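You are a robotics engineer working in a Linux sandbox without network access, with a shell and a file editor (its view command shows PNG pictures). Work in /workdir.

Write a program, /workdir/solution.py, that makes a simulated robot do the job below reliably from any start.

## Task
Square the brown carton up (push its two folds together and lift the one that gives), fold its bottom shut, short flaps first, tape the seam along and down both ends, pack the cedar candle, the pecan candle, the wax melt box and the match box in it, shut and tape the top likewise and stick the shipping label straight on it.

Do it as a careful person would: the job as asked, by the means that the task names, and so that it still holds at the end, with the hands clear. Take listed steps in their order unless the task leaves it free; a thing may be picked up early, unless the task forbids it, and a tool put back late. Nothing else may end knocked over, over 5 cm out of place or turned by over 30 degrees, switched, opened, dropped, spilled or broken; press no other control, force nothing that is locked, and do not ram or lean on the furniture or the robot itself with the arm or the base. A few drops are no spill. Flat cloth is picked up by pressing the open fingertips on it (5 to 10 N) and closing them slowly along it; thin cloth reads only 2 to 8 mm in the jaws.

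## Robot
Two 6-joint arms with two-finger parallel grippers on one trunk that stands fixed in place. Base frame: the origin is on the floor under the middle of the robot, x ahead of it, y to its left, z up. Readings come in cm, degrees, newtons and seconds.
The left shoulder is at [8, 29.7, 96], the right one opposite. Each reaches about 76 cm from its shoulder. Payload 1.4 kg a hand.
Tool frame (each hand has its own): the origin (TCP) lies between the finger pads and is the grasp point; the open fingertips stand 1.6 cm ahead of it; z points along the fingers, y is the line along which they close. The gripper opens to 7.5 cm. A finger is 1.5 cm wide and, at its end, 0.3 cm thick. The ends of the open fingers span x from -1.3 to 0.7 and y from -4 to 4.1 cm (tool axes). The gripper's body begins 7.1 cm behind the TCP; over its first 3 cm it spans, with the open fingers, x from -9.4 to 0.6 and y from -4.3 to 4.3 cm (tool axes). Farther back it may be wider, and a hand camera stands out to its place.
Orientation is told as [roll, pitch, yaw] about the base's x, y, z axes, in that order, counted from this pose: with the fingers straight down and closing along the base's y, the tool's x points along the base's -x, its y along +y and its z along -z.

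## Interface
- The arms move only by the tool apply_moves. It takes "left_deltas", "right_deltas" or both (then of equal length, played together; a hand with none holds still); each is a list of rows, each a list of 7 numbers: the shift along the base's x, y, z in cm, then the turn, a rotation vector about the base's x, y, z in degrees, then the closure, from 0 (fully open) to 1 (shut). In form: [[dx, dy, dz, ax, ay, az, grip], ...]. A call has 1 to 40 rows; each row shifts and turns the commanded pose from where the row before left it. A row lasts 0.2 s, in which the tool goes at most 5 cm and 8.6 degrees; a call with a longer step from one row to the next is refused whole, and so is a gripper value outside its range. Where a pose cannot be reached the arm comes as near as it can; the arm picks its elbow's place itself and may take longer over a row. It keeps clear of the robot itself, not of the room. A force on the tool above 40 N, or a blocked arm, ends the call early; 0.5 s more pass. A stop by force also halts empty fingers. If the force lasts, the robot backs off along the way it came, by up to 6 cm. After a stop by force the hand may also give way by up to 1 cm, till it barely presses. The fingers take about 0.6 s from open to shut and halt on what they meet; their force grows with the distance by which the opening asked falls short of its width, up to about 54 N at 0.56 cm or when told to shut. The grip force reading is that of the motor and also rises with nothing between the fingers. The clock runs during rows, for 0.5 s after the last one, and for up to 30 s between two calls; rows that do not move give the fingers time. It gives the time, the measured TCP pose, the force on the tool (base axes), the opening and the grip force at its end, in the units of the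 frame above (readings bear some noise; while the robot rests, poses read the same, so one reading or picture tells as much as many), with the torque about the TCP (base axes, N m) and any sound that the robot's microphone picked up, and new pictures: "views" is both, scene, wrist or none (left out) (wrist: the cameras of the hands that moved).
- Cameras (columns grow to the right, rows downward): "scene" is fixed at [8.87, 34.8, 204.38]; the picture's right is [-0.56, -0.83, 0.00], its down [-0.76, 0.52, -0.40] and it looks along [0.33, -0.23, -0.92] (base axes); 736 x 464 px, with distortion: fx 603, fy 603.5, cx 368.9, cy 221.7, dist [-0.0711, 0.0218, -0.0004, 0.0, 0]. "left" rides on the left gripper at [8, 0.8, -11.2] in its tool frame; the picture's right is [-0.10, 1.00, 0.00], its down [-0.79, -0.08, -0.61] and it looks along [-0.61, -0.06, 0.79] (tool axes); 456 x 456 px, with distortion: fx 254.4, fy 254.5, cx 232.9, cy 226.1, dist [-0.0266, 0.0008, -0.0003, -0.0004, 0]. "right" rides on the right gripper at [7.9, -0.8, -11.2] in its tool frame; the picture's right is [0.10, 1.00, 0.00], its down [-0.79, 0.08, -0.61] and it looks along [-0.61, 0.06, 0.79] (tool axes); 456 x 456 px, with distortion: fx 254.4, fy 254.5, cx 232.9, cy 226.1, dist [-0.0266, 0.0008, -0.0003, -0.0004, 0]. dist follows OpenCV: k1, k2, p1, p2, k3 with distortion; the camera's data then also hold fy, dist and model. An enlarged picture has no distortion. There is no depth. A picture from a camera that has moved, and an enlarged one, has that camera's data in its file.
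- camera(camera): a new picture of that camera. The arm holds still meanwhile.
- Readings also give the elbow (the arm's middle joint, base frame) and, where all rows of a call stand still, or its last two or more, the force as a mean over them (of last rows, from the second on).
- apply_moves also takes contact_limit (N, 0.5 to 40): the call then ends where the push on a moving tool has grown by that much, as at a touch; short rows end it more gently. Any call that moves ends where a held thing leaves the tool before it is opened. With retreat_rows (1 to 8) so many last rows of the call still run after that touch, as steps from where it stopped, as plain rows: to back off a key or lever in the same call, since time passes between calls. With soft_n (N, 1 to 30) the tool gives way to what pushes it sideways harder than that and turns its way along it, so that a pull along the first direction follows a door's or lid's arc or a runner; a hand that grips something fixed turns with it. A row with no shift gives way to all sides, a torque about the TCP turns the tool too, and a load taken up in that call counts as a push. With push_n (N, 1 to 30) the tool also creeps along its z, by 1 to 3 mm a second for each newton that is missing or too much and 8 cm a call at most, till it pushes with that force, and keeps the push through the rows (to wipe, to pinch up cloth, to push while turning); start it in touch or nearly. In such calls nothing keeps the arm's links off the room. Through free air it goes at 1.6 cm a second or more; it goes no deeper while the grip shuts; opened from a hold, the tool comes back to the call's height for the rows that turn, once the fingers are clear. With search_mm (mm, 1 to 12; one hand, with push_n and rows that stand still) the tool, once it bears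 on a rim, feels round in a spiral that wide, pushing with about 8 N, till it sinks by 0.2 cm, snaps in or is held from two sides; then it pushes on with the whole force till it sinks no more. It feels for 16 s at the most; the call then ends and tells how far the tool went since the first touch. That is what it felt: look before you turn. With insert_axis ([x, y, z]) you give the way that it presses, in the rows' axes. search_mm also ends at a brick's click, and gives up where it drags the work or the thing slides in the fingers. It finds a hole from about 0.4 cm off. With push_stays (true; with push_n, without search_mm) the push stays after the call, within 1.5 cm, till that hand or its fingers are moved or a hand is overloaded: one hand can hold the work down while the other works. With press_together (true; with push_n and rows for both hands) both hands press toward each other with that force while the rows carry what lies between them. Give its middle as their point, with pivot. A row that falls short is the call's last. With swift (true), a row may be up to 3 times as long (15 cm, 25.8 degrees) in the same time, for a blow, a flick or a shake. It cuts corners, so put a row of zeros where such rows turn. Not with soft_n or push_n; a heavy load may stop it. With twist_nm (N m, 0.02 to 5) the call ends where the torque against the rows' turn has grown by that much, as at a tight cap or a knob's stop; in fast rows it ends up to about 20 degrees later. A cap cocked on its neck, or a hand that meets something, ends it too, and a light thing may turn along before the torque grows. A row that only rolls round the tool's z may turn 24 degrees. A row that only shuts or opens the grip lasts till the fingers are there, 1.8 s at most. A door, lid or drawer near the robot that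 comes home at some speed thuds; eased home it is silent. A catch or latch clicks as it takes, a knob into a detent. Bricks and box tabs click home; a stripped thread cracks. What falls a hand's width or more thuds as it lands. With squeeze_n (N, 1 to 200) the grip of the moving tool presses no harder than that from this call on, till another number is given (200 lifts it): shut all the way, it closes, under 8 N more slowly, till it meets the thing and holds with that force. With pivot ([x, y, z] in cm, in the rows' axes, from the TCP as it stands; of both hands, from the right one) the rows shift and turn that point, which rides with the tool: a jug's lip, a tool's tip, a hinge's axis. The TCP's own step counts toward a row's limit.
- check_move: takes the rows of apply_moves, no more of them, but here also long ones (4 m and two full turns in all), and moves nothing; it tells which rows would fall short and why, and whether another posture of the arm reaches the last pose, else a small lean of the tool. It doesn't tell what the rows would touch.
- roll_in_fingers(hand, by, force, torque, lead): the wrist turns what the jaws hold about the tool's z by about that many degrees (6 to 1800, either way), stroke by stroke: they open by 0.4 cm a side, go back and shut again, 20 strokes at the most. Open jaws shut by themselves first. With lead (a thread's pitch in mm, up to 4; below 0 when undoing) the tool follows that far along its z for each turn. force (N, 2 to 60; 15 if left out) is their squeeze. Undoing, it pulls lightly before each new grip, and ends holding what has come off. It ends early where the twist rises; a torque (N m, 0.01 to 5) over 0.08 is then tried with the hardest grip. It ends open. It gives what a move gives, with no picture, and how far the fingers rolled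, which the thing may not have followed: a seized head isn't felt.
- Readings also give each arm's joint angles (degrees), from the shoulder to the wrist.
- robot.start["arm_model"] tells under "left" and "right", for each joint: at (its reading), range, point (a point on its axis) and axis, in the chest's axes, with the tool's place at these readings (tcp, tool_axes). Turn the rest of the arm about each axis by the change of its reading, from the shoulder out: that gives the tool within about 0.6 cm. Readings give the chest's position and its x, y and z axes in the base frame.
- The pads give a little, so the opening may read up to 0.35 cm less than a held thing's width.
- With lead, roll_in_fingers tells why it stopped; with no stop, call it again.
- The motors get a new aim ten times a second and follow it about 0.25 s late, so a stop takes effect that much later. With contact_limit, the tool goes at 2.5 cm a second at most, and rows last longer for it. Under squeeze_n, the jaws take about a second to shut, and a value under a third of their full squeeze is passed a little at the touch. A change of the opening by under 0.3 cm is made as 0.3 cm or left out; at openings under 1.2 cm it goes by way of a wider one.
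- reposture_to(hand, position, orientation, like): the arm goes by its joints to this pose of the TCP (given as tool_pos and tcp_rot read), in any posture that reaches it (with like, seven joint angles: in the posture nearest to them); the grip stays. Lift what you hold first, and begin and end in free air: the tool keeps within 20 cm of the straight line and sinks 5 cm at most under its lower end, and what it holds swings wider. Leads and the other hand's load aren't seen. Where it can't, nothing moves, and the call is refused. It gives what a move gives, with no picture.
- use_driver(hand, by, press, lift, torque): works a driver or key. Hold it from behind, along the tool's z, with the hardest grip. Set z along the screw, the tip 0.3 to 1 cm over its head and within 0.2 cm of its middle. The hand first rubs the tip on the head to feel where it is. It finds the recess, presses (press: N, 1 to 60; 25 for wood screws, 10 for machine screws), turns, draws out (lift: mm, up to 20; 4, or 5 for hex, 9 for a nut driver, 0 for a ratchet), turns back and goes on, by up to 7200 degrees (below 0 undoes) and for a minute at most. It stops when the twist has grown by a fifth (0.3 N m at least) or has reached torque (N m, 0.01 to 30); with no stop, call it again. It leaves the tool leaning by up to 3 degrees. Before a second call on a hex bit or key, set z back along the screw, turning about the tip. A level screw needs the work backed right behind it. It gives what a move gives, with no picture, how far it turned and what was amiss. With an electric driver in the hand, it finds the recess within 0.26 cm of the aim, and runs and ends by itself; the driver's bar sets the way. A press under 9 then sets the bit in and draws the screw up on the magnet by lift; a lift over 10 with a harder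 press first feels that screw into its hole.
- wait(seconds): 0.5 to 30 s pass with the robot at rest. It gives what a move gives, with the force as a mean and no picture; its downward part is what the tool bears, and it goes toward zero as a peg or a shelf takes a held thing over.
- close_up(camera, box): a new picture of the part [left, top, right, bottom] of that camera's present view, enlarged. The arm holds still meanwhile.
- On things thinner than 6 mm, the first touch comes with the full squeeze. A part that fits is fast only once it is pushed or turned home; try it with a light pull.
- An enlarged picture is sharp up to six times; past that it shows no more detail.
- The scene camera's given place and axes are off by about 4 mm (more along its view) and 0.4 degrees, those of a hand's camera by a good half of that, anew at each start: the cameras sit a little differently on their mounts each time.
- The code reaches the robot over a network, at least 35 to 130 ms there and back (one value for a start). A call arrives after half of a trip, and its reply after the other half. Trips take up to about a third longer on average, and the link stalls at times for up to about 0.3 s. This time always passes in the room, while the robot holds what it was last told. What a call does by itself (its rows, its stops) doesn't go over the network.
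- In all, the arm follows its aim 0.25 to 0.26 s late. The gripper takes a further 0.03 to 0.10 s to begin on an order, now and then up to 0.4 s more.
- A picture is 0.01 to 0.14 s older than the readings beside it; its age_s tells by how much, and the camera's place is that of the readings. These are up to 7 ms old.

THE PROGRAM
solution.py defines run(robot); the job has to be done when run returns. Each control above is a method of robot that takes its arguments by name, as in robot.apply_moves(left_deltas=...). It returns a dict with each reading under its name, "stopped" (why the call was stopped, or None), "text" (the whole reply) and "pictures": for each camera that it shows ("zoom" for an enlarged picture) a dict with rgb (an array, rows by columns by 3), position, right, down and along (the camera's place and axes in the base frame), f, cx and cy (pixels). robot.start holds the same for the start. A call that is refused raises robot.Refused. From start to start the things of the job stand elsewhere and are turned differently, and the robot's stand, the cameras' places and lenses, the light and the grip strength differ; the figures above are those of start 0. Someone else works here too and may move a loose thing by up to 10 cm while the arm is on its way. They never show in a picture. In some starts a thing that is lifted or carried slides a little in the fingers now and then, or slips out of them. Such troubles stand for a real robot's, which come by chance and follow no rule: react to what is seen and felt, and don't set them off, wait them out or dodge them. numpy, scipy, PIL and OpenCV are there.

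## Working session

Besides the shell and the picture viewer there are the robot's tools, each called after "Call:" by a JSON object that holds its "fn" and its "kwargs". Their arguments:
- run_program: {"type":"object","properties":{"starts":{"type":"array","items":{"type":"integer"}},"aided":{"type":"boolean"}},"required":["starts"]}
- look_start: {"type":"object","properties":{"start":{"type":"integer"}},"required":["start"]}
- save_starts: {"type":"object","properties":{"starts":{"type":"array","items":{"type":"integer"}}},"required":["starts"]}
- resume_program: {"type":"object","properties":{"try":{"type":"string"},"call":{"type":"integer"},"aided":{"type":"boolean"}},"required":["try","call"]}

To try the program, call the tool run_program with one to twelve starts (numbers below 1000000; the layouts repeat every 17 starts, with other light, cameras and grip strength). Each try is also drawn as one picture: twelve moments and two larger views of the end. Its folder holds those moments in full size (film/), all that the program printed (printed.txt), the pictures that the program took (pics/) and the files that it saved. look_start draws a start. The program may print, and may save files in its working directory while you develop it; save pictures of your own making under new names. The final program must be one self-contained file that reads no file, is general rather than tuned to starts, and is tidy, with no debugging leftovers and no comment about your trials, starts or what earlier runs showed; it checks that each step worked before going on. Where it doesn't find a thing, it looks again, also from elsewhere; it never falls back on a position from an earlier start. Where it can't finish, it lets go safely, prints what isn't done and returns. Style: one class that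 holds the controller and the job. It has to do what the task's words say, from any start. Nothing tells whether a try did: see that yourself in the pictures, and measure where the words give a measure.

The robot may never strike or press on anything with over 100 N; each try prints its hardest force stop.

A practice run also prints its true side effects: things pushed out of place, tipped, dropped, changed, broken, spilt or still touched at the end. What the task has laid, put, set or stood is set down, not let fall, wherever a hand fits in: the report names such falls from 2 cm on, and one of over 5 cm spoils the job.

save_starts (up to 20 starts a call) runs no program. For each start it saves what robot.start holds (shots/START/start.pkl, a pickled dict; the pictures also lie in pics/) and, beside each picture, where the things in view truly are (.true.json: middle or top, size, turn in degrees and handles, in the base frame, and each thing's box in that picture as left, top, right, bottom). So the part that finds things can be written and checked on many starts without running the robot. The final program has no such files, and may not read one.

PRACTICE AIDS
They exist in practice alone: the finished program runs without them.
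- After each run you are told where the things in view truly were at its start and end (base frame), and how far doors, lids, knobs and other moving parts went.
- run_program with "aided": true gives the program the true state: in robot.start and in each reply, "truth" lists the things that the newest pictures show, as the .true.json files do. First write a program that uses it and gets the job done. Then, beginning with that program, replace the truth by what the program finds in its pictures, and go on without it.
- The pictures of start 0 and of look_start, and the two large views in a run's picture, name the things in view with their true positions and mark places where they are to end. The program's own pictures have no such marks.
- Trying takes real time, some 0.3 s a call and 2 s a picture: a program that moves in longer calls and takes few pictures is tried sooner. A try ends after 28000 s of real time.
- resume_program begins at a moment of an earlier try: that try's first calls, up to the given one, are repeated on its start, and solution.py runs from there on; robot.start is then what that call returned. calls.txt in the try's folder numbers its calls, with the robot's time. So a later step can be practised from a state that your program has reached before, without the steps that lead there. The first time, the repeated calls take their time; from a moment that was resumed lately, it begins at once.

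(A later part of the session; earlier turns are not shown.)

```bash
cd /workdir && cat src/p8_job.py
```

```text
    # ---- labelling

    def label_spot(self):
        """Where the label goes: lengthwise on the carton's top, a little beside the seam."""
        return seam_frame(self.carton, 1) @ pose((0, LABEL_ASIDE, .1))

    def take_label(self):
        """Pinches the end of the label that juts out of the feeder, and lifts it off. Style: the fingers' dip, roll and turn."""
        def pinch(style, along=0., up=0.):
            return label_end(self.label @ pose((along, 0, up)), style[0]) @ label_grip(*style[1:])

        def room(style):
            taking = [pinch(style, -2, 3), pinch(style, -1.2), pinch(style), pinch(style, 3, 13)]
            laying = [label_end(self.label_spot(), LABEL_DIP, raised) @ label_grip(*style[1:]) for raised in (50, 5)]
            least = min(1.2, self.room('right', taking, 3.5, ('arm', 'feeder')), self.room('right', laying, 0, ('arm', 'carton')))
            return least - ((style[0] - 20) / 28) ** 3 - .05 * style[1] - .005 * abs(style[2])

        styles = list(itertools.product(range(25, 56, 5), (1, -1), (-50, -35, -20, 0, 20, 35, 50)))
        style, before = self.best(styles, room, 'take the label'), self.label
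        self.travel('right', pinch(style, -2, 3), gap=3.5)
        if not self.see_label(self.picture('scene', box_corners(before, (18, 18, 1)))):
            self.seek('right', self.see_label, [before[:3, 3]] * 2, 'label', 36)
            self.travel('right', pinch(style, -2, 3), gap=3.5)
        if steps_between(before, self.label, 1.5, 8) > 1:
            raise RuntimeError('the label has been moved')
        self.move('right', pinch(style, -1.2 - 1.5 * cos(2 * style[0]).clip(0), 2))
        self.reach('right', pinch(style, -1.2 - 1.5 * cos(2 * style[0]).clip(0)))
        self.reach('right', pinch(style))
        self.note_('round', hs=['right'], p=self.label[:3, 3])
        for gap in (2, 0):
            self.move('right', shifted(self.aim['right'], (1 - cos(style[0])) * Z), gap=gap, step=.3, hold=3, squeeze_n=200)
            self.note_('shut', hs=['right'], p=self.label[:3, 3])
        self.move('right', pinch(style, 0, 3), pinch(style, 1.5, 7), pinch(style, 3, 13), step=.8)
        self.label_hold = style[1:]
        self.load['right'] = moved_balls(inverse(label_grip(*style[1:])), np.insert(hanging_label(LABEL_DROOP + 10), 3, 1, axis=1))

    def see_label_held(self):
        """Sees how the label hangs from the fingers. Gives the hand's pose in the frame of its pinched end."""
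        M, picture = self.measured('right'), self.picture('scene', box_corners(pose(self.tip('right')), (14, 14, 6)))
        shape = lambda p: apply(M @ inverse(label_grip(*self.label_hold, p[:3])), hanging_label(LABEL_DROOP + p[3]))
        fits = [fit_outline(picture, outline, shape, vec(.6, .6, 8, 8)) for outline in blobs(picture, 'white')]
        fits = [p[:3] for p, misfit in sorted(fits, key=lambda fit: fit[1]) if misfit < .2 and np.abs(p[:2]).max() < 3]
        face = np.concatenate(np.linspace(*np.split(shape(np.zeros(4)), 2), 12)[1:-1])
        white = seen_at(picture, colour_masks(picture, 'white')[0].astype(np.uint8), face).mean()
        self.log_('held', 100 * white, fits[0] if fits else [])
        if not fits and white < .5:
            self.label_hold, self.load['right'] = None, NO_LOAD
            raise RuntimeError('the label is not in the hand')
        return label_grip(*self.label_hold, *fits[:1])

    def dabbing_pose(self, style, along, aside, height, push=0.):
        """The left hand's command for its shut fingertips over the label. Style: their roll, and their lean along and across it."""
        spot = self.label_spot()
        M = spot @ tip_pose(vec(along, aside, height), rot(Y, style[1]) @ rot(X, -style[2]) @ rot(Z, style[0]) @ DOWN)
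        return loaded('left', M, -push * Z) if push else M

    def dabbing_style(self, alongs, asides):
        places = list(itertools.product(alongs, asides, (0, 3)))
        room = lambda style: self.room('left', [self.dabbing_pose(style, *place) for place in places], 0, ['carton'])
        return self.best(list(itertools.product(range(0, 360, 45), (0, 15, 30), (0, 15, 30))),
                         lambda style: min(4, room(style)) - .02 * sum(style[1:]), 'press the label on')

    def lay_label(self):
        """Sets the label's far end on the carton, swings it down, and pins it while the right fingers slide out from under it."""
        if self.label_hold is None:
            self.stand_carton(self.work_place(1), 5)
            self.park('left', self.carton[:3, 3])
            self.take_label()
        for _ in self.till_still():
            self.travel('right', shifted(label_end(self.label_spot(), LABEL_DIP, 45), 4 * Z) @ label_grip(*self.label_hold))
        grip = self.see_label_held()
        laying = lambda raised, *step: label_end(self.label_spot() @ pose(step), LABEL_DIP, raised) @ grip
        for raised, up in (45, 2), (43, 0), (30, 0), (17, 0), (6, 0):
            self.reach('right', laying(raised, 0, 0, up), .5)
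        self.label_hold, self.load['right'] = None, NO_LOAD
        try:
            style = self.dabbing_style([3.5], [0])
            self.travel('left', self.dabbing_pose(style, 3.5, 0, 2.5), gap=0)
            self.move('left', self.dabbing_pose(style, 3.5, 0, 0), self.dabbing_pose(style, 3.5, 0, 0, DAB), step=.7)
        except RuntimeError as trouble:
            print(f'The label is let go unpinned: {trouble}.')
        self.note_('pinned')
        self.move('right', shifted(self.aim['right'], .4 * Z), gap=1.5, hold=3)
        self.move('right', laying(6, -4, 0, .5), step=.4)
        self.note_('out')
        self.move('left', self.measured('left'), shifted(self.measured('left'), 3 * Z), step=1)

    def press_label(self):
        """Dabs the label down all over, and sees that it lies flat and straight."""
        self.park('right', self.carton[:3, 3])
        style = self.dabbing_style((-5, 5), (-2.4, 2.4))
        for lane, aside in enumerate((0, 2.4, -2.4)):
            alongs = np.linspace(4.8, -4.8, 7) * (-1) ** lane
            for _ in self.till_still():
                self.travel('left', self.dabbing_pose(style, alongs[0], aside, 3), gap=0)
            dabs = [self.dabbing_pose(style, along, aside, *stage) for along in alongs
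                    for stage in ((2, 0), (2, 0), (0, 0), (0, DAB), (0, DAB), (0, 0), (2, 0))]
            self.move('left', *(shifted(M, self.lag('left') * (.5, .5, 0)) for M in dabs), step=1.2)
        self.park('left', self.carton[:3, 3])
        self.carton_moved()
        spot = self.label_spot()
        M = self.spot_label(self.picture('scene', box_corners(spot, (14, 12, 1))), spot, 4)
        self.log_('label lies', [] if M is None else inverse(spot) @ M, 0)
        if (M is None or abs(wrap(heading(M[:, 0]) - heading(spot[:, 0]), 180)) > 6) and not self.dry:
            raise RuntimeError('the label does not lie straight on the carton')

    # ---- the job

    def clear_hands(self):
        for hand in sorted(SIDE, key=lambda hand: -self.tip(hand)[2]):
            self.park(hand, None if self.carton is None else self.carton[:3, 3])

    def recover(self):
        """Stops pressing, puts down what the left hand holds, takes the hands away and looks at the carton."""
        self.aim = {hand: self.measured(hand) for hand in SIDE}
        self.follow({hand: [self.aim[hand]] for hand in SIDE}, step=1)
        if self.held:
            self.park('right', self.carton[:3, 3])
        if self.held in ITEMS:
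            self.put_aside(self.held, self.items[self.held])
        elif self.held:
            self.lay_gun(self.gun)
        self.clear_hands()
        if self.carton is not None:
            self.see_tumbled(self.carton)

    def attempt(self, what, step, *arguments):
        """Whether the step went through."""
        try:
            step(*arguments)
        except Exception as trouble:
            self.trouble_(trouble)
            print(f'Could not {what}: {trouble}.')
            return False
        return True

    def do_job(self):
        steps = [('find the carton', self.get_bearings), ('find the other things', self.survey),
                 ('square the carton up', self.square_up),
                 ('fold the bottom shut', self.fold_shut, -1), ('tape the bottom', self.tape_shut, -1),
                 *((f'pack the {name}', self.pack, name) for name in ITEMS),
                 ('fold the top shut', self.fold_shut, 1), ('tape the top', self.tape_shut, 1),
                 ('put the tape gun back', self.put_gun_back),
                 ('lay the label on', self.lay_label), ('press the label on', self.press_label)]
        for done, step in enumerate(steps):
            if self.skip_(done): continue
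            for self.setbacks in range(ATTEMPTS):
                if self.attempt(*step):
                    break
                self.attempt('clear the hands', self.recover)
            else:
                self.attempt('put the tape gun back', self.put_gun_back)
                print('Not done:', ', '.join(what for what, *_ in steps[done:]))
                return
            self.done_(done)
        print('The carton is packed, taped and labelled.')
```

```bash
cd /workdir && cat src/p6_gun.py
```

```text
    # ---- handling the tape gun

    def place_gun(self, H):
        self.gun = H
        self.world['gun head'] = (H @ pose((8.5, 1.7, 0)), vec(9.3, 6.3, GUN_HEIGHT))
        self.world['gun handle'] = (H @ pose((-6.5, 0, 0)), vec(6.5, 1.3, 1.5))

    def hold_gun(self, grip):
        """Notes that the left hand has this pose in the gun's frame."""
        self.held, self.grip = 'tape gun', grip
        self.weight['left'] = (GUN_WEIGHT, apply(inverse(grip), GUN_CENTRE))
        self.load['left'] = moved_balls(inverse(grip), GUN_BALLS)

    def see_grip(self):
        """Sees how the gun sits in the fingers."""
        M, grip = self.measured('left'), self.grip
        H, quality = self.fit_gun([self.picture('left')], lambda p: M @ nudge(p, np.zeros(3)) @ inverse(grip), (.6, .1, .4, 1, 10, 1))
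        self.log_('grip', rotvec((inverse(grip) @ inverse(H) @ M)[:3, :3]), quality * 10)
        if quality > .5:
            self.hold_gun(inverse(H) @ M)

    def find_gun(self):
        """Looks for the gun where the hand lost it, where it lay, and all over the bench."""
        self.park('left', self.gun[:3, 3])
        if not self.see_gun(self.picture('scene')):
            places = [place for place in (self.lost_at, self.gun[:3, 3], self.bench + 50 * Y, self.bench + 20 * Y) if place is not None]
            self.seek('left', self.see_gun, places, 'tape gun', 42)

    def take_gun(self, grip):
        before = self.gun
        self.travel('left', backed(before @ grip, 12), gap=4.5)
        if not self.see_gun(self.picture('left')):
            self.find_gun()
            self.travel('left', backed(self.gun @ grip, 12), gap=4.5)
        if steps_between(before, self.gun, 3, 15) > 1:
            raise RuntimeError('the tape gun has been moved')
        at = self.gun @ grip
        self.gun_home = self.gun if self.gun_home is None else self.gun_home
        self.move('left', backed(at, 4), step=1.5)
        self.move('left', shifted(at, self.lag('left')), step=1.5)
        self.move('left', gap=0, hold=3, squeeze_n=200)
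        if not self.holds('left', HANDLE_WIDTH):
            self.move('left', backed(at, 9), gap=5.5, step=1)
            raise RuntimeError('the tape gun is not in the hand')
        del self.world['gun head'], self.world['gun handle']
        self.hold_gun(grip)
        self.move('left', shifted(at, 7 * Z), step=1.2)

    def fetch_gun(self, grip, other):
        """Takes the gun with this grip; where it lies wrong for that, first lays it right with the other one."""
        if 'gun head' not in self.world:
            self.find_gun()
        if self.gun_room(self.gun, grip) < min(0, self.gun_room(self.gun, other)):
            rest = self.gun_rest()
            self.take_gun(other)
            self.lay_gun(rest)
        self.take_gun(grip)

    def lay_gun(self, H):
        self.travel('left', shifted(H @ self.grip, 7 * Z))
        self.see_grip()
        at = H @ self.grip
        self.move('left', shifted(at, 2 * Z), step=1.5)
        at = shifted(at, self.lag('left') * (1, 1, 0))
        self.move('left', at, step=.7)
        self.let_go()
        self.move('left', at, step=.7)
        self.move('left', gap=4.5, hold=3)
        self.move('left', backed(at, 9))
        self.place_gun(H)

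    def gun_room(self, H, grip):
        """How much room the gun has when it lies there, and the hand that takes it with this grip."""
        return min(self.clear_of(moved_balls(H, GUN_BALLS), ('table', 'gun')),
                   self.room('left', [backed(H @ grip, 9), H @ grip, shifted(H @ grip, 7 * Z)], 4.5, ('arm', 'gun', 'table')))

    def gun_rest(self):
        """A place near the table's edge where the gun lies so that either grip reaches it."""
        room = lambda H: min(2, self.gun_room(H, CARRY_GRIP), self.gun_room(H, WORK_GRIP)) + .02 * (H[0, 3] - self.edge)
        home = self.gun if self.gun_home is None else self.gun_home
        return self.best([pose((self.edge + x, home[1, 3] + aside, TABLE + GUN_HEIGHT), rot(Z, yaw)) for x in (2, 4, 7, 10)
                          for aside in (0, 2, 4, 6, 8) for yaw in (-15, -22, -29, -36, -43)], room, 'lay the gun down')

    # ---- taping

    def roller_pose(self, seam, along, height, lean, forward=0., down=0.):
        """The left hand's command that has the gun's roller at this place by the seam, pushing along it and down."""
        H = gun_on(seam, along, height, lean)
        return loaded('left', H @ self.grip, forward * seam[:3, 0] - down * Z, apply(H, ROLLER))

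    def holding(self, seam, astride):
        """The right hand's poses above the flaps and pressing on them, astride the seam or beside it, clear of the gun."""
        if astride:
            styles = [((along, 0), rot(Y, -lean) @ DOWN @ rot(Z, roll))
                      for along in (-5, -6.5) for lean in (30, 20, 40) for roll in (0, 180)]
        else:
            styles = [((along, -5.5), rot(Z, off) @ rot(Y, -lean) @ DOWN @ rot(Z, roll)) for along in (-3, -5, -7)
                      for lean in (40, 50, 58) for off in (30, 45, 60) for roll in (45, 90)]
        paths = np.array([[seam @ tip_pose(vec(*place, height), R) for height in (7.5 if astride else 3, 0)] for place, R in styles])
        room, balls = self.rooms('right', paths, 3 * astride, ['carton'], give=8)
        guns = [gun_on(seam, *point[:3]) @ self.grip for point in (ONTO_THE_TOP if astride else UP_THE_WALL) + DOWN_THE_WALL]
        for q in solve_joints('left', densified(guns, 4, 30))[0]:
            bare = arm_gap(balls[:, 1, -len(LINK_GUARD):], arm_balls('left', q, hand_balls('left', 2)))
            room = np.minimum(room, np.minimum(bare - 5.5, arm_gap(balls[:, 1], self.balls('left', q))))
        self.log_('hold', np.minimum(room, 2).argmax(), room.max())
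        if room.max() < -.5:
            raise RuntimeError('no room to hold the flaps down')
        return paths[np.minimum(room, 2).argmax()]

    def hold_flaps(self, end, astride):
        """Presses the long flaps shut with the right hand, and the carton onto the table."""
        for _ in self.till_still():
            above, down = self.holding(seam_frame(self.carton, end), astride)
            self.travel('right', above, gap=7.5 * astride)
        above, down = self.holding(seam_frame(self.carton, end), astride)
        self.move('right', above, step=1)
        down = shifted(down, self.lag('right') * (.7, .7, 0))
        for height, gap, push in ((3, 7.5, 5), (1.5, 5, 14), (0, 3, 18)) if astride else ((0, 0, 4), (0, 0, 18)):
            self.move('right', loaded('right', shifted(down, height * Z), -push * Z), gap=gap, step=.6)
        self.place_carton(self.carton, {(wall, end): 90 for wall in LONG_WALLS})

    def taping_room(self, K, end):
        """How much room the left arm and the gun have on their way round the seam."""
        gun = np.vstack([hand_balls('left', HANDLE_WIDTH), moved_balls(inverse(WORK_GRIP), GUN_BALLS)])
        way = np.array([gun_on(seam_frame(K, end), *point[:3]) @ WORK_GRIP for point in UP_THE_WALL + DOWN_THE_WALL + CUT])
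        q, margin = self.joints('left', way, 5)
        balls = arm_balls('left', q, gun)
        others = [box for name, box in self.world.items() if not name.startswith(('carton', 'gun'))]
        return min(margin.min() / 5, *(box_gap(balls, box).min() for box in others))

    def work_place(self, end):
        """Where the carton stands, with this end up, so that the hands can fold and tape it."""
        folds = {(wall, -1): 90 * (end > 0) for wall in WALLS}

        def room(K):
            pinching = [self.rooms(hand, [[self.pinch_pose(hand, K, pose(2 * end * Z), 32, swing, 2)] for swing in (0, 20, 40, 55)], 0,
                                   ('table', 'carton'), give=5)[0].max() for hand in SIDE]
            return (min(3, self.carton_room(K, folds), self.taping_room(K, end), *pinching)
                    - .04 * np.linalg.norm(K[:2, 3] - (45, 0)) - .06 * heading(K[:, 0]) + 2)
        return self.best([standing(pose((x, y, 0), rot(Z, yaw) @ np.diag([1., end, end])), folds) for x in range(39, 52, 2)
                          for y in range(-10, 11, 3) for yaw in (36, 41, 46)], room, 'work on the carton')

    def roller_at(self, seam):
        return apply(inverse(seam) @ self.measured('left') @ inverse(self.grip), ROLLER)

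    def roll(self, seam, way):
        """Rolls on from the first point of the way, leading the soft arm by what it trails and easing off where it sticks.

        False if the tape is heard to snap between the way's two ends.
        """
        places = np.array([(along, 0, height) for along, height, *_ in way])
        push = unit(vec(way[0][3], 0, -way[0][4]))
        seam = seam @ pose(.7 * push * np.clip((self.roller_at(seam) - places[0]) @ push, -1.5, 1.5))
        lead, aside, unbroken = .6, 0., True
        for point, place, onward in zip(way[1:], places[1:], unit(np.diff(places, axis=0))):
            for share in (1, 1, .5, 0, -.7):
                at = self.roller_pose(seam @ pose(lead * onward + aside * Y), *point[:3], *share * vec(*point[3:]))
                self.move('left', at, step=.6, turn=3, hold=0)
                unbroken &= point not in way[2:-1] or 'snap' not in (self.reply.get('heard') or '')
                off = place - self.roller_at(seam)
                lead, aside = np.clip(lead + .7 * off @ onward, .3, 3), np.clip(aside + .5 * off[1], -1.5, 1.5)
                if off @ onward < .5:
                    break
            if share < 1 or abs(off[1]) > 1:
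                self.log_('', [], [share, off[1]])
        return unbroken

    def lay_strip(self, end, whole):
        """Rolls a strip of tape to the far end of the seam and down the wall, from the near wall or from the middle, and cuts it.

        False if it was heard to snap on the way.
        """
        away, near, touch, *way = (UP_THE_WALL if whole else ONTO_THE_TOP) + DOWN_THE_WALL
        self.hold_flaps(end, not whole)
        before, angle = self.carton, self.angle
        if self.look_at_carton() < POOR_FIT:
            self.place_carton(before, angle=angle)
        if self.taping_room(self.carton, end) < -1:
            raise RuntimeError('the carton has moved out of the gun\'s reach')
        seam = seam_frame(self.carton, end)
        self.travel('left', self.roller_pose(seam, *away))
        self.see_grip()
        self.move('left', self.roller_pose(seam, *near), step=1)
        self.rep('near', seam)
        led = shifted(seam, np.clip(near[1] - self.roller_at(seam)[2], -1.5, 1.5) * Z)
        self.move('left', *(self.roller_pose(led, *point) for point in (near, touch, way[0])), step=.5, hold=3)
        self.rep('touch', seam)
        unbroken = self.roll(seam, way)
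        for point in CUT:
            self.move('left', self.roller_pose(seam, *point), step=.5, turn=3, hold=0)
            self.rep(fm(point[:3], 0), seam)
        self.move('right', self.measured('right'), shifted(self.measured('right'), 3 * Z), step=.7)
        self.note_('let go', hs=['right'])
        return unbroken

    def tape_lies(self, end, whole):
        """Whether pictures show tape along the far half of the seam, or along all of it and down the near wall."""
        self.park('right', self.carton[:3, 3])
        self.carton_moved()
        seam, xs = seam_frame(self.carton, end), np.arange(-10 if whole else 5, 10, .5)
        picture = self.picture('scene', box_corners(seam, (14, 10, 1)))
        if shown(picture, grid(seam, xs, vec(-1, 1))).mean() < .7:
            self.look_over('right', seam[:3, 3], 24)
            picture = self.picture('right')
        share = tape_share(picture, seam, xs)
        self.log_('tape', [], share)
        if not whole or share < .8:
            return share > .8
        wall = seam @ pose((-LENGTH / 2 - CARD, 0, 0)) @ spun(-90, 1)
        poses = np.concatenate([self.lookouts('right', wall[:3, 3], distance, .3)[0] for distance in (22, 25, 28, 31)])
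        self.travel('right', poses[np.argmin(poses[:, :3, :3] @ SIGHT @ wall[:3, 2])])
        share = tape_share(self.picture('right'), wall, np.arange(-3.5, -.9, .5))
        self.log_('wall', [], share)
        return share > .8

    def tape_shut(self, end):
        """Tacks the long flaps down with a short strip, and lays one along the whole seam and down both walls."""
        for whole in (False, False, True, True):
            if (end, whole) in self.strips:
                continue
            if whole and (end, False) not in self.strips:
                break
            if not self.held:
                self.stand_carton(self.work_place(end), 1 if self.setbacks or self.taping_room(self.carton, end) < -.7 else 2.5)
                self.park('right', self.carton[:3, 3])
                self.fetch_gun(WORK_GRIP, CARRY_GRIP)
            if (self.lay_strip(end, whole) or self.setbacks > 1) and self.tape_lies(end, whole):
                self.strips.add((end, whole))
        if (end, True) not in self.strips:
            raise RuntimeError('the tape does not lie on the seam')
        if self.held:
            self.lay_gun(self.gun)

    def put_gun_back(self):
        if self.gun_home is not None and ('gun head' not in self.world or steps_between(self.gun, self.gun_home, 2.5, 12) > 1):
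            self.fetch_gun(*sorted((WORK_GRIP, CARRY_GRIP), key=lambda grip: -self.gun_room(self.gun_home, grip)))
            self.lay_gun(self.gun_home)
        self.clear_hands()
```

```bash
cd /workdir && cat src/p1_ctl.py; cat src/dev.py | head -120
```

```text
class Packer:
    """The controller of the two arms, and the job."""

    def __init__(self, robot):
        self.robot = robot
        self.reply = robot.start
        self.errors = {hand: 0 * ARM_ERRORS for hand in SIDE}
        self.scene, self.scene_fix = robot.start['pictures']['scene'], np.eye(4)
        self.aim = {hand: self.read(hand) for hand in SIDE}
        self.sent, self.unsure = dict(self.aim), set()
        self.lenses = {hand: moved_picture(robot.start['pictures'][hand], inverse(self.read(hand))) for hand in SIDE}
        self.weight = {hand: NO_WEIGHT for hand in SIDE}
        self.closure = {hand: 0. for hand in SIDE}
        self.load = {hand: NO_LOAD for hand in SIDE}
        self.world = {'robot': (pose((5.5, 0, 75.3)), vec(13.5, 42.5, 15)),
                      'mast': (pose((-4, 0, 150)), vec(7, 7, 62)),
                      **{hand + ' shoulder': (pose(arm_base(hand) + X), vec(5, 5, 4.5)) for hand in SIDE},
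                      'table': (pose((70, 0, TABLE - 20)), vec(50, 120, 20))}
        self.carton, self.folds, self.angle, self.card = None, {}, FLAT, CARD_TINT
        self.items, self.packed, self.strips = {}, {}, set()
        self.packing = self.gun = self.gun_home = self.label = self.label_hold = None
        self.held = self.grip = self.lost_at = None
        self.setbacks, self.random = 0, np.random.default_rng(0)

    # ---- readings

    def call(self, name, **arguments):
        reply = getattr(self.robot, name)(**arguments)
        if 'left_tool_pos' in reply:
            self.reply = reply
        return reply

    def read(self, hand):
        turn = Rotation.from_euler('xyz', self.reply[hand + '_tcp_rot'], degrees=True).as_matrix()
        return pose(self.reply[hand + '_tool_pos'], turn @ DOWN)

    def measured(self, hand):
        return true_pose(hand, self.read(hand), self.errors[hand])

    def joints(self, hand, M, give=0.):
        errors = self.errors[hand]
        return solve_joints(hand, M)[0], solve_joints(hand, inverse(base_error(hand, errors)) @ M, errors[:6], give)[1]

    def lag(self, hand, point=FINGERTIP):
        """How far this point of the tool has come to rest short of its aim."""
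        return apply(self.aim[hand], point) - apply(self.measured(hand), point)

    def tip(self, hand):
        return apply(self.measured(hand), FINGERTIP)

    def gap(self, hand):
        return self.reply[hand + '_finger_gap']

    def force(self, hand):
        return np.array(self.reply[hand + '_wrist_force'], float)

    def place_carton(self, K, folds=None, angle=None):
        """Notes the carton's pose, and such of its flaps' angles and its walls' angle as have changed."""
        self.carton, self.folds, self.angle = K, {**self.folds, **(folds or {})}, angle or self.angle
        self.world.update(carton_plates(K, self.folds, self.angle))

    def place_item(self, name, M):
        """Notes where the thing stands: on the tray, or on the table beside it."""
        half = ITEMS[name][2] / 2
        beside = 'tray' in self.world and box_gap(np.array([[*M[:2, 3], TRAY, 0]]), self.world['tray']) > 2
        M = pose((*M[:2, 3], (TABLE if beside else TRAY) + half[2]), M[:3, :3])
        self.items[name], self.world['item ' + name] = M, (M, half[1:] if 'candle' in name else half)

    # ---- moving

    def bearing(self, hand, M):
        """The command that brings the hand to M, given the arm's errors and the weight of what it holds."""
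        weight, centre = self.weight[hand]
        return read_pose(hand, loaded(hand, M, weight * Z, apply(M, centre)) if weight else M, self.errors[hand])

    def follow(self, paths, gaps=None, step=2.5, turn=6., hold=1, **options):
        """Takes the hands through their waypoints in step with each other. False if the robot stopped short."""
        for hand, gap in (gaps or {}).items():
            self.closure[hand] = float(np.clip(1 - gap / 7.5, 0, 1))
        paths = {hand: [self.aim[hand], *paths.get(hand, [self.aim[hand]])] for hand in {**paths, **(gaps or {})}}
        rows = in_step(paths, step, turn)
        self.aim.update({hand: poses[-1] for hand, poses in rows.items()})
        rows = {hand: [self.sent[hand]] + [self.bearing(hand, M) for M in poses[1:]] for hand, poses in rows.items()}
        rows = in_step(rows, min(1.5 * step, 4.9), min(1.5 * turn, 8.5))
        rows = {hand: poses + poses[-1:] * hold for hand, poses in rows.items()}
        for first in range(0, max(map(len, rows.values())) - 1, 40):
            part = {hand: poses[first:first + 41] for hand, poses in rows.items()}
            deltas = {hand + '_deltas': [np.r_[B[:3, 3] - A[:3, 3], rotvec(B[:3, :3] @ A[:3, :3].T),
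                                               self.closure[hand]].tolist() for A, B in zip(poses, poses[1:])]
                      for hand, poses in part.items()}
            reply = self.call('apply_moves', **deltas, **options)
            short = {key.split()[0]: int(re.search(r'\d+', text).group()) for key, text in reply.items() if 'out of reach' in key}
            for hand in SIDE if reply['stopped'] else part:
                self.sent[hand] = self.read(hand) if reply['stopped'] else part[hand][min(short.values(), default=-1) - (hand in short)]
                if reply['stopped'] or short:
                    self.aim[hand] = self.measured(hand)
                    self.unsure.add(hand)
            self.check_hold()
            if reply['stopped'] or short:
                return False
        return True

    def settle(self, hand):
        """After a call that ended early the commanded pose is known only roughly: sets it anew, in free air."""
        if hand in self.unsure:
            M = self.sent[hand]
            turn = Rotation.from_matrix(M[:3, :3] @ DOWN).as_euler('xyz', degrees=True)
            with contextlib.suppress(self.robot.Refused):
                if not self.call('reposture_to', hand=hand, position=M[:3, 3].tolist(), orientation=turn.tolist())['stopped']:
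                    self.unsure.remove(hand)
        return True

    def check_hold(self):
        name = self.held
        if name and self.gap('left') < (ITEMS[name][2][1] if name in ITEMS else HANDLE_WIDTH) - 1.2 and not self.dry:
            self.let_go()
            self.lost_at = np.r_[self.tip('left')[:2], TRAY]
            raise RuntimeError(f'the {name} slipped out of the fingers')

    def let_go(self):
        self.held, self.load['left'], self.weight['left'] = None, NO_LOAD, NO_WEIGHT

    def move(self, hand, *poses, gap=None, **options):
        return self.follow({hand: poses or [self.aim[hand]]}, None if gap is None else {hand: gap}, **options)

    def reach(self, hand, M, step=1.):
        """Takes the hand to M, leading it by what it trails."""
        self.move(hand, shifted(M, self.lag(hand).clip(-.8, .8)), step=step)
        for _ in range(2):
            off = apply(M, FINGERTIP) - self.tip(hand)
            if np.linalg.norm(off) > .2:
                self.move(hand, shifted(self.aim[hand], off.clip(-.7, .7)), step=step)

    def balls(self, hand, q, gap=None):
        gap = self.gap(hand) if gap is None else gap
        return arm_balls(hand, q, np.vstack([hand_balls(hand, gap), self.load[hand]]))

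    def clearances(self, hand, q, gap=None, skip=()):
        """For each of these joint angles: how near the arm comes to each known thing, and to the other arm."""
        balls = self.balls(hand, q, gap)
        near = [box_gap(balls, box) for name, box in self.world.items() if not name.startswith(tuple(skip))]
        if 'arm' not in skip:
            other = OTHER[hand]
            near.append(arm_gap(balls, self.balls(other, solve_joints(other, self.aim[other])[0])))
        return np.stack(near, -1)

    def clear_of(self, points, skip=('table', 'carton')):
        """How near these points, or balls, come to the other things."""
        balls = np.c_[points, 0 * points[:, 0]][:, :4]
        return min(box_gap(balls, box) for name, box in self.world.items() if not name.startswith(skip))

    def room(self, hand, poses, gap=None, skip=('arm',)):
        """The least room along a path in cm, where four degrees from a joint's limit count as one."""
        q, margin = self.joints(hand, densified(poses))
        leap = np.abs(np.diff(q, axis=0)).max(initial=0)
        return min(margin.min() / 4, margin.min() - 3, (60 - leap) / 4, self.clearances(hand, q, gap, skip).min())

    def rooms(self, hand, paths, gap, skip=(), touched=None, give=0):
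        """For many paths of equal length: the least room along each, and the arm's balls at each of their poses.

        Touched lists a box for each pose, which only the fingers may meet. Give: degrees that the wrist needs to press.
        """
        q, margin = self.joints(hand, np.asarray(paths), give)
        balls = self.balls(hand, q, gap)
        room = np.minimum(margin.min(1), 70 - np.abs(np.diff(q, axis=1)).max((1, 2), initial=0)) / 4
        room = np.minimum(room, self.joints(hand, np.asarray(paths))[1].min(1) - 3)
        live = room > -2
        for name, box in self.world.items():
            if not name.startswith(tuple(skip)):
                room[live] = np.minimum(room[live], box_gap(balls[live], box).min(1, initial=9))
        for k, box in enumerate(touched or ()):
            room[live] = np.minimum(room[live], .8 + box_gap(balls[live, k, TIP_BALLS:], box))
        return room, balls

    def way_out(self, hand, M, gap, skip=()):
        """The pose in free air to which a short straight way leads from M, away from all that is near."""
        ways = np.array([*(unit(vec(*v)) for v in itertools.product((-1, 0, 1), (-1, 0, 1), (0, 1)) if any(v)), -M[:3, 2]])
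        lengths = np.array([0, .7, 1.5, 2.5, 4, 6, 8.5])
        poses = np.array([[shifted(M, way * length) for length in lengths] for way in ways])
        q, margin = self.joints(hand, poses)
        near = np.minimum(self.clearances(hand, q, gap, skip), FREE_AIR)
        loss = (np.minimum(near[:, :1], 1.5) - near).clip(0).max(-1) + (min(3, margin[0, 0]) - margin).clip(0)
        score = near.min(-1) - 3 * np.maximum.accumulate(loss, axis=1) - .06 * lengths
        return poses[np.unravel_index(score.argmax(), score.shape)]

    def plan(self, hand, first, last, gap, skip, detour):
        """Tool poses that lead from the first to the last clear of everything, by way of random waypoints if need be."""
        ends = solve_joints(hand, np.array([first, last]))[0]
        tight, weight = self.clearances(hand, ends, gap, skip), vec(3, 3, 2, 1.3, 1.3, .8)
        leg = lambda a, b: np.linspace(a, b, 2 + int(np.linalg.norm((b - a) * weight) / 6))[1:]

        def free(q):
            gone = np.linalg.norm((q[:, None] - ends) * weight, axis=-1)
            return (self.clearances(hand, q, gap, skip) >= np.minimum(wanted, (tight - .3 + .02 * gone[..., None]).min(1))).all(-1)

        for wanted, count in ((3, 60), (2.5, 150), (1.5, 300), (1, 500)):
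            vias = ends[0] + (ends[1] - ends[0]) * self.random.uniform(-.2, 1.2, (count, 1)).clip(0, 1)
            vias += self.random.normal(size=(count, 6)) * self.random.uniform(10, 60, (count, 1)) / weight
            vias = vias.clip(JOINT_LOW + 8, JOINT_HIGH - 8)
            nodes, sound = np.vstack([ends, vias[free(vias)]]), set()
            cost = np.linalg.norm((nodes[:, None] - nodes) * weight, axis=-1) ** (1 if wanted == 3 else 2)
            cost[0, 1] *= not detour
            for _ in range(count):
                before, route = dijkstra(cost, indices=0, return_predecessors=True)[1], [1]
                if before[1] < 0:
                    break
                while route[0]:
                    route.insert(0, before[route[0]])
                legs = {(a, b): leg(nodes[a], nodes[b]) for a, b in zip(route, route[1:])}
                for (a, b), q in legs.items():
                    if (a, b) in sound or (free(q[::5]).all() and free(q).all()):
                        sound.add((a, b))
                    else:
                        cost[a, b] = cost[b, a] = 0
                if sound >= set(legs):
                    return list(arm_frames(hand, np.vstack(list(legs.values())))[0])
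        raise RuntimeError(f'no free way for the {hand} hand')

    def travel(self, hand, goal, gap=None, skip=()):
        """Takes the hand out into free air, through it, and in to the goal."""
        if self.joints(hand, goal)[1] < 0:
            raise RuntimeError(f'the {hand} hand cannot reach its next place')
        widest = max(self.gap(hand), gap or 0)
        for detour in range(3):
            first, last = self.way_out(hand, self.aim[hand], self.gap(hand), skip), self.way_out(hand, goal, widest, skip)
            way, kept = self.plan(hand, first, last, widest, skip, detour), [first]
            for here, after in zip(way, way[1:]):
                if steps_between(kept[-1], after, 4, 8) > 1:
                    kept.append(here)
            if ((np.allclose(first, self.aim[hand]) or self.move(hand, first, step=1.5, hold=0)) and self.settle(hand)
                    and self.move(hand, *kept[1:], last, gap=gap, step=4, turn=8)
                    and (np.allclose(last, goal) or self.move(hand, goal, step=1.5))):
                return
        raise RuntimeError(f'the {hand} hand is held up on its way')

    def park(self, hand, target=None):
        """Takes the hand out of the other one's way, to where the arm hides little of the target from the scene camera."""
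        target = vec(45, 0, TABLE + 5) if target is None else target
        places = [(swing, out, z) for swing in (20, 40, 60, 80, 100) for out, z in ((22, 101), (30, 104))]
        poses = np.array([pose(arm_base(hand) * (1, 1, 0) + rot(Z, SIDE[hand] * swing) @ (out, 0, z), leaning(SIDE[hand] * swing, 20))
                          for swing, out, z in places])
        points = grid(pose(target), np.linspace(-15, 15, 7), np.linspace(-20, 20, 9))
        hides = [hidden(self.scene['position'], points, balls + (0, 0, 0, 1)).mean()
                 for balls in self.balls(hand, solve_joints(hand, poses)[0])]
        goal = poses[np.argmin(np.array(hides) + np.linspace(0, .06, len(poses)))]
        if np.linalg.norm(self.aim[hand][:3, 3] - goal[:3, 3]) > 2:
            self.travel(hand, goal)

# ================= development only =================
import pickle,time
np.set_printoptions(precision=2, suppress=True, linewidth=200)
KPTS={'brown carton':('centre',(0,-7.42,0)),'brown carton back wall':('centre',(0,7.42,0)),'brown carton left wall':('centre',(10.68,0,0)),'brown carton right wall':('centre',(-10.68,0,0))}
for _e,_s in (('top',1),('bottom',-1)):
    for _n,_p in (('front',(0,-7.42,5.1)),('back',(0,7.42,5.1)),('left',(10.68,0,4.7)),('right',(-10.68,0,4.7))): KPTS[f'brown carton {_n} {_e} flap']=('pivot',(_p[0],_p[1],_s*_p[2]))
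OFF={0:(0,0),1:(-10,-5),2:(5,-5),3:(5,5),4:(0,5),5:(5,-5),6:(-5,0),7:(-5,0),8:(-10,-5),9:(-10,0),10:(0,-5),11:(-5,-5),12:(-5,5),13:(-5,5),14:(-10,-5),15:(0,-5),16:(0,10)}
def rpy(r,p,y): return Rotation.from_euler('xyz',[r,p,y],degrees=True).as_matrix()@DOWN
def fm(v,n=1): return '['+' '.join(f'{round(float(x),n)+0.:.{n}f}' if n else str(int(round(x))) for x in np.ravel(v))+']'
def blank(p): return {**p,'rgb':np.zeros_like(p['rgb'])}
class Dev(Packer):
    pics=False; verbose=True
    def __init__(s,robot):
        s.T={}; s.now={}; s.n=0; s.dry=type(robot).__name__=='Dry'; s.log=[]; s.marks={}; s.robot=robot
        if 'STATE' in globals():
            import base64,zlib; s.__dict__.update(pickle.loads(zlib.decompress(base64.b85decode(STATE))))
        else: s.note(robot.start); super().__init__(robot)
        if s.dry: robot.ctl=s
        s.__dict__.setdefault('upto',0); s.__dict__.setdefault('card',CARD_TINT); s.setbacks=0; s.__dict__.setdefault('label_hold',None); s.__dict__.setdefault('unsure',set()); s.brief=[]; s.t0=time.time(); s.stop=99; s.troubles=0
    def skip_(s,k): return k<s.upto or k>=s.stop
    def done_(s,k):
        s.upto=k+1; s.mark(f's{k+1}'); s.brief.append(f"s{k+1}={s.n}/{s.reply['t']:.0f}")
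        if k==1 and s.T and not s.dry: s.report_survey()
        s.dump()
    def trouble_(s,e):
        import traceback; s.troubles+=1; s.brief.append(f'[#{s.n} {type(e).__name__[:3]} {e}]')
        print(); print(''.join(traceback.format_tb(e.__traceback__)[-5:]) if type(e) is not RuntimeError else '>'.join(f.name for f in traceback.extract_tb(e.__traceback__)))
        s.mark(f'e{s.troubles}')
        if s.troubles>=s.patience: raise KeyboardInterrupt
    patience=4
    def dump(s):
        if not s.dry: pickle.dump(s.log,open('replies.pkl','wb')); pickle.dump(s.marks,open('marks.pkl','wb'))
    def mark(s,name):
        st={k:v for k,v in s.__dict__.items() if k not in('robot','log','marks','dry','overviews','pics','verbose','patience','note_')}
        st['reply']={k:v for k,v in s.reply.items() if k not in('pictures','text')}
        st['scene']=blank(s.scene); st['lenses']={h:blank(p) for h,p in s.lenses.items()}
        s.marks[name]=pickle.dumps(st); print(f'\n@{name}={s.n} t{s.reply["t"]:.0f}',end=' ')
    def note(s,r):
        if r.get('truth'): s.now={t['name']:t for t in r['truth']}; s.T.update(s.now)
    def call(s,name,**a):
        try: r=super().call(name,**a)
        except s.robot.Refused as e: print('REFUSED',name,e); s.n+=1; raise
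        s.n+=1; s.note(r); s.log.append({'n':s.n,'call':name,**{k:v for k,v in r.items() if k not in('pictures','text')}})
        short=[(k[:5],r[k]) for k in r if 'out of reach' in k]
        if r.get('stopped') or short: print(f'  #{s.n} STOP',(r.get('stopped') or '')[8:85],short or '')
        for k in r:
            if k=='heard' or 'leant' in k: print(f'  #{s.n} NOTE',k,str(r[k])[:60]); s.brief+=[f"#{s.n}:{k[:16] if k!='heard' else str(r[k])[:12]}"]*(not any(w in str(r[k]) for w in('rip','snap')))
        if r.get('stopped') or short: s.brief.append(f"#{s.n}:"+str(r.get('stopped') or short[0][1]).split(': ')[1][4:34])
        return r
    def placed(s,camera,picture):
        p=super().placed(camera,picture)
        if s.log and not s.dry and picture['rgb'].any() and picture is not s.scene and picture['rgb'] is not s.lenses.get(camera,s.scene)['rgb']:
            s.log[-1]['pic']={**p,'rgb':cv2.imencode('.jpg',p['rgb'],[1,96,cv2.IMWRITE_JPEG_SAMPLING_FACTOR,cv2.IMWRITE_JPEG_SAMPLING_FACTOR_444])[1]}
            s.log[-1]['st']=dict(cam=camera,K=s.carton,folds=dict(s.folds),angle=s.angle,M={h:s.measured(h) for h in SIDE},grip=getattr(s,'grip',None))
        return p
    def ang(s,n): return s.now.get('brown carton '+n,{}).get('now')
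    def lw(s): return s.ang('left wall') or s.ang('right wall') or (180-s.ang('back wall') if s.ang('back wall') else 90)
    def K(s):
        th=s.lw(); a=[];b=[]
        for t in s.now.values():
            if t['name'] in KPTS: k,p=KPTS[t['name']]; a.append((p[0]-p[1]*cos(th),p[1]*sin(th),p[2])); b.append(t[k])
        a=np.array(a,float);b=np.array(b,float)
        if len(a)<3 or np.linalg.svd(a-a.mean(0))[1][1]<3: return None
        R=Rotation.align_vectors(b-b.mean(0),a-a.mean(0))[0].as_matrix()
        return pose(b.mean(0)-R@a.mean(0),R)
    def state(s):
        o=sorted(''.join(w[0] for w in n.split()[2:4])+f"{t['now']:.0f}" for n,t in s.now.items() if 'flap' in n and abs(t['now'])>2.5)
        K=s.K()
        if K is not None: o.append(f"w{s.lw():.0f} K{fm(K[:3,3])} x{heading(K[:3,0]):.0f}"+(f" tilt{fm(K[2,:3],2)}" if np.abs(K[2,:3]).max()<.9995 else ''))
        return ' '.join(o)
    def seen_(s,q,n):
        K=s.K(); e=''
        if K is not None: e=f'err{fm(s.carton[:3,3]-K[:3,3])}{wrap(heading(s.carton[:,0])-heading(K[:,0])):.0f},{s.angle-s.lw():.0f}'
        if s.verbose: print(f'#{s.n} saw q{q:.2f}/{n}',' '.join(f'{w[0]}{"tb"[e_<0]}{a:.0f}' for (w,e_),a in s.folds.items() if 3<a and a not in(90,92)),e,'|',s.changed())
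    def say(s,tag,hs=tuple(SIDE),extra=''):
        o=f'#{s.n} {tag}'
        for h in hs: o+=f" |{h[0]} {fm(s.tip(h))} F{fm(s.force(h),0)}"+(f' g{s.gap(h):.1f}' if s.gap(h)>.05 else '')
        print(o,extra)
    def snap(s,tag,p=None,half=20,hs=tuple(SIDE)):
        p=s.carton[:3,3] if p is None else p
        pic=s.picture('scene',box_corners(pose(p),vec(half,half,half/2))*1.); s.say(tag,hs,s.changed()); return pic
    def note_(s,tag,*extra,hs=tuple(SIDE),p=None,half=15):
        if s.pics and not s.dry: s.snap(f'{tag}'+''.join(' '+fm(e) for e in extra),p,half,hs)
    def log_(s,what,o,room):
        o=np.array(o,float)
        if s.verbose: print(f'<{what}:',(fm(o[:3,3])+f'{heading(o[:,0]):.0f}') if o.shape==(4,4) else fm(o,0),fm(room)[1:-1]+'>',end=' ')
    tight=[]
    def tight_(s,r,st): s.tight=s.tight[-40:]+[(r,st)]
    def changed(s):
        now=s.state(); was=getattr(s,'was',''); s.was=now
        import re; sp=lambda t: re.findall(r'[^ \[]+(?:\[[^\]]*\])?',t)
        return ' '.join(w for w in sp(now) if w not in sp(was))
    def tapes(s): return ' '.join(str({k:v for k,v in t.items() if k not in('box',)}) for n,t in s.now.items() if 'tape' in n and 'gun' not in n)
    def rep(s,tag,S):
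        if s.dry or not s.pics: return
        s.picture('scene',box_corners(pose(S[:3,3]),vec(20,20,8))); L=inverse(S)@s.measured('left')@inverse(s.grip)
        K=s.K(); o=''
        if K is not None:
            e=np.sign(K[2,2]); d=s.shift if hasattr(s,'shift') else vec(.6,.55,0)
            H=gun_true(s,shifted(s.measured('left')@inverse(s.grip),-d)); T=inverse(seam_frame(K,e))@H
            o=f"true{fm(apply(T,ROLLER))} l{np.degrees(np.arctan2(T[0,0],-T[2,0])):.0f} s{np.degrees(np.arcsin(T[2,2])):.0f} y{np.degrees(np.arcsin(T[0,2])):.0f}"
        print(f'#{s.n}',tag,fm(apply(L,ROLLER)),o,'F',fm(S[:3,:3].T@s.force('left'),0),s.changed())
    def irep(s,name,grip,M=None):
        if s.dry or not s.pics: return
        s.picture('left'); t=s.now.get(name); me=s.measured('left')@inverse(grip)
        print(f'#{s.n}',name[:3],'at',fm(apply(inverse(s.carton),me[:3,3])),'err',t and fm(me[:3,3]-t['centre']),t and t.get('tilt'),'lag',fm(s.lag('left')),'F',fm(s.force('left'),0),f"g{s.gap('left')}",s.changed())
    def inside(s,seen=()):
        K=s.K(); tr=lambda n: f"={fm(apply(inverse(K),s.now[n]['centre']))}t{s.now[n].get('tilt',0):.0f}" if K is not None and n in s.now else ''
        print(f'#{s.n}',*[f"{n[:3]}{'?'*(n not in seen)}{fm(M[:2,3])}{heading(M[:,0]):.0f}"+tr(n) for n,M in s.packed.items()])
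    def gunH(s):
        g=s.T['red tape gun']; R=rot(Z,g['yaw']); return pose(vec(*g['centre'])+R@vec(-2.4,-1.7,0),R)
    def report_survey(s):
        T=s.T; o=[f"edge {s.edge} board {fm(s.world['board'][0][:2,3]-(9.2,0))} {s.world['board'][1][1]:.0f} bench {fm(s.bench[:2],0)}"]
        if 'red tape gun' in T: H=s.gunH(); o.append(f"gun{fm(s.gun[:2,3]-H[:2,3])}{heading(s.gun[:,0])-heading(H[:,0]):.0f}")
        for n,M in [*s.items.items(),('shipping label',s.label)]:
            if n in T: o.append(n[:3]+fm(M[:2,3]-T[n]['centre'][:2])+('' if 'candle' in n else f"{wrap(heading(M[:,0])-T[n]['yaw'],90):.0f}"))
        print(*o,'cloth' in s.world and fm(s.world['cloth'][0][:2,3]-s.world['cloth'][1][:2],0))
def gun_true(c,H0):
    g=c.now.get('red tape gun')
```

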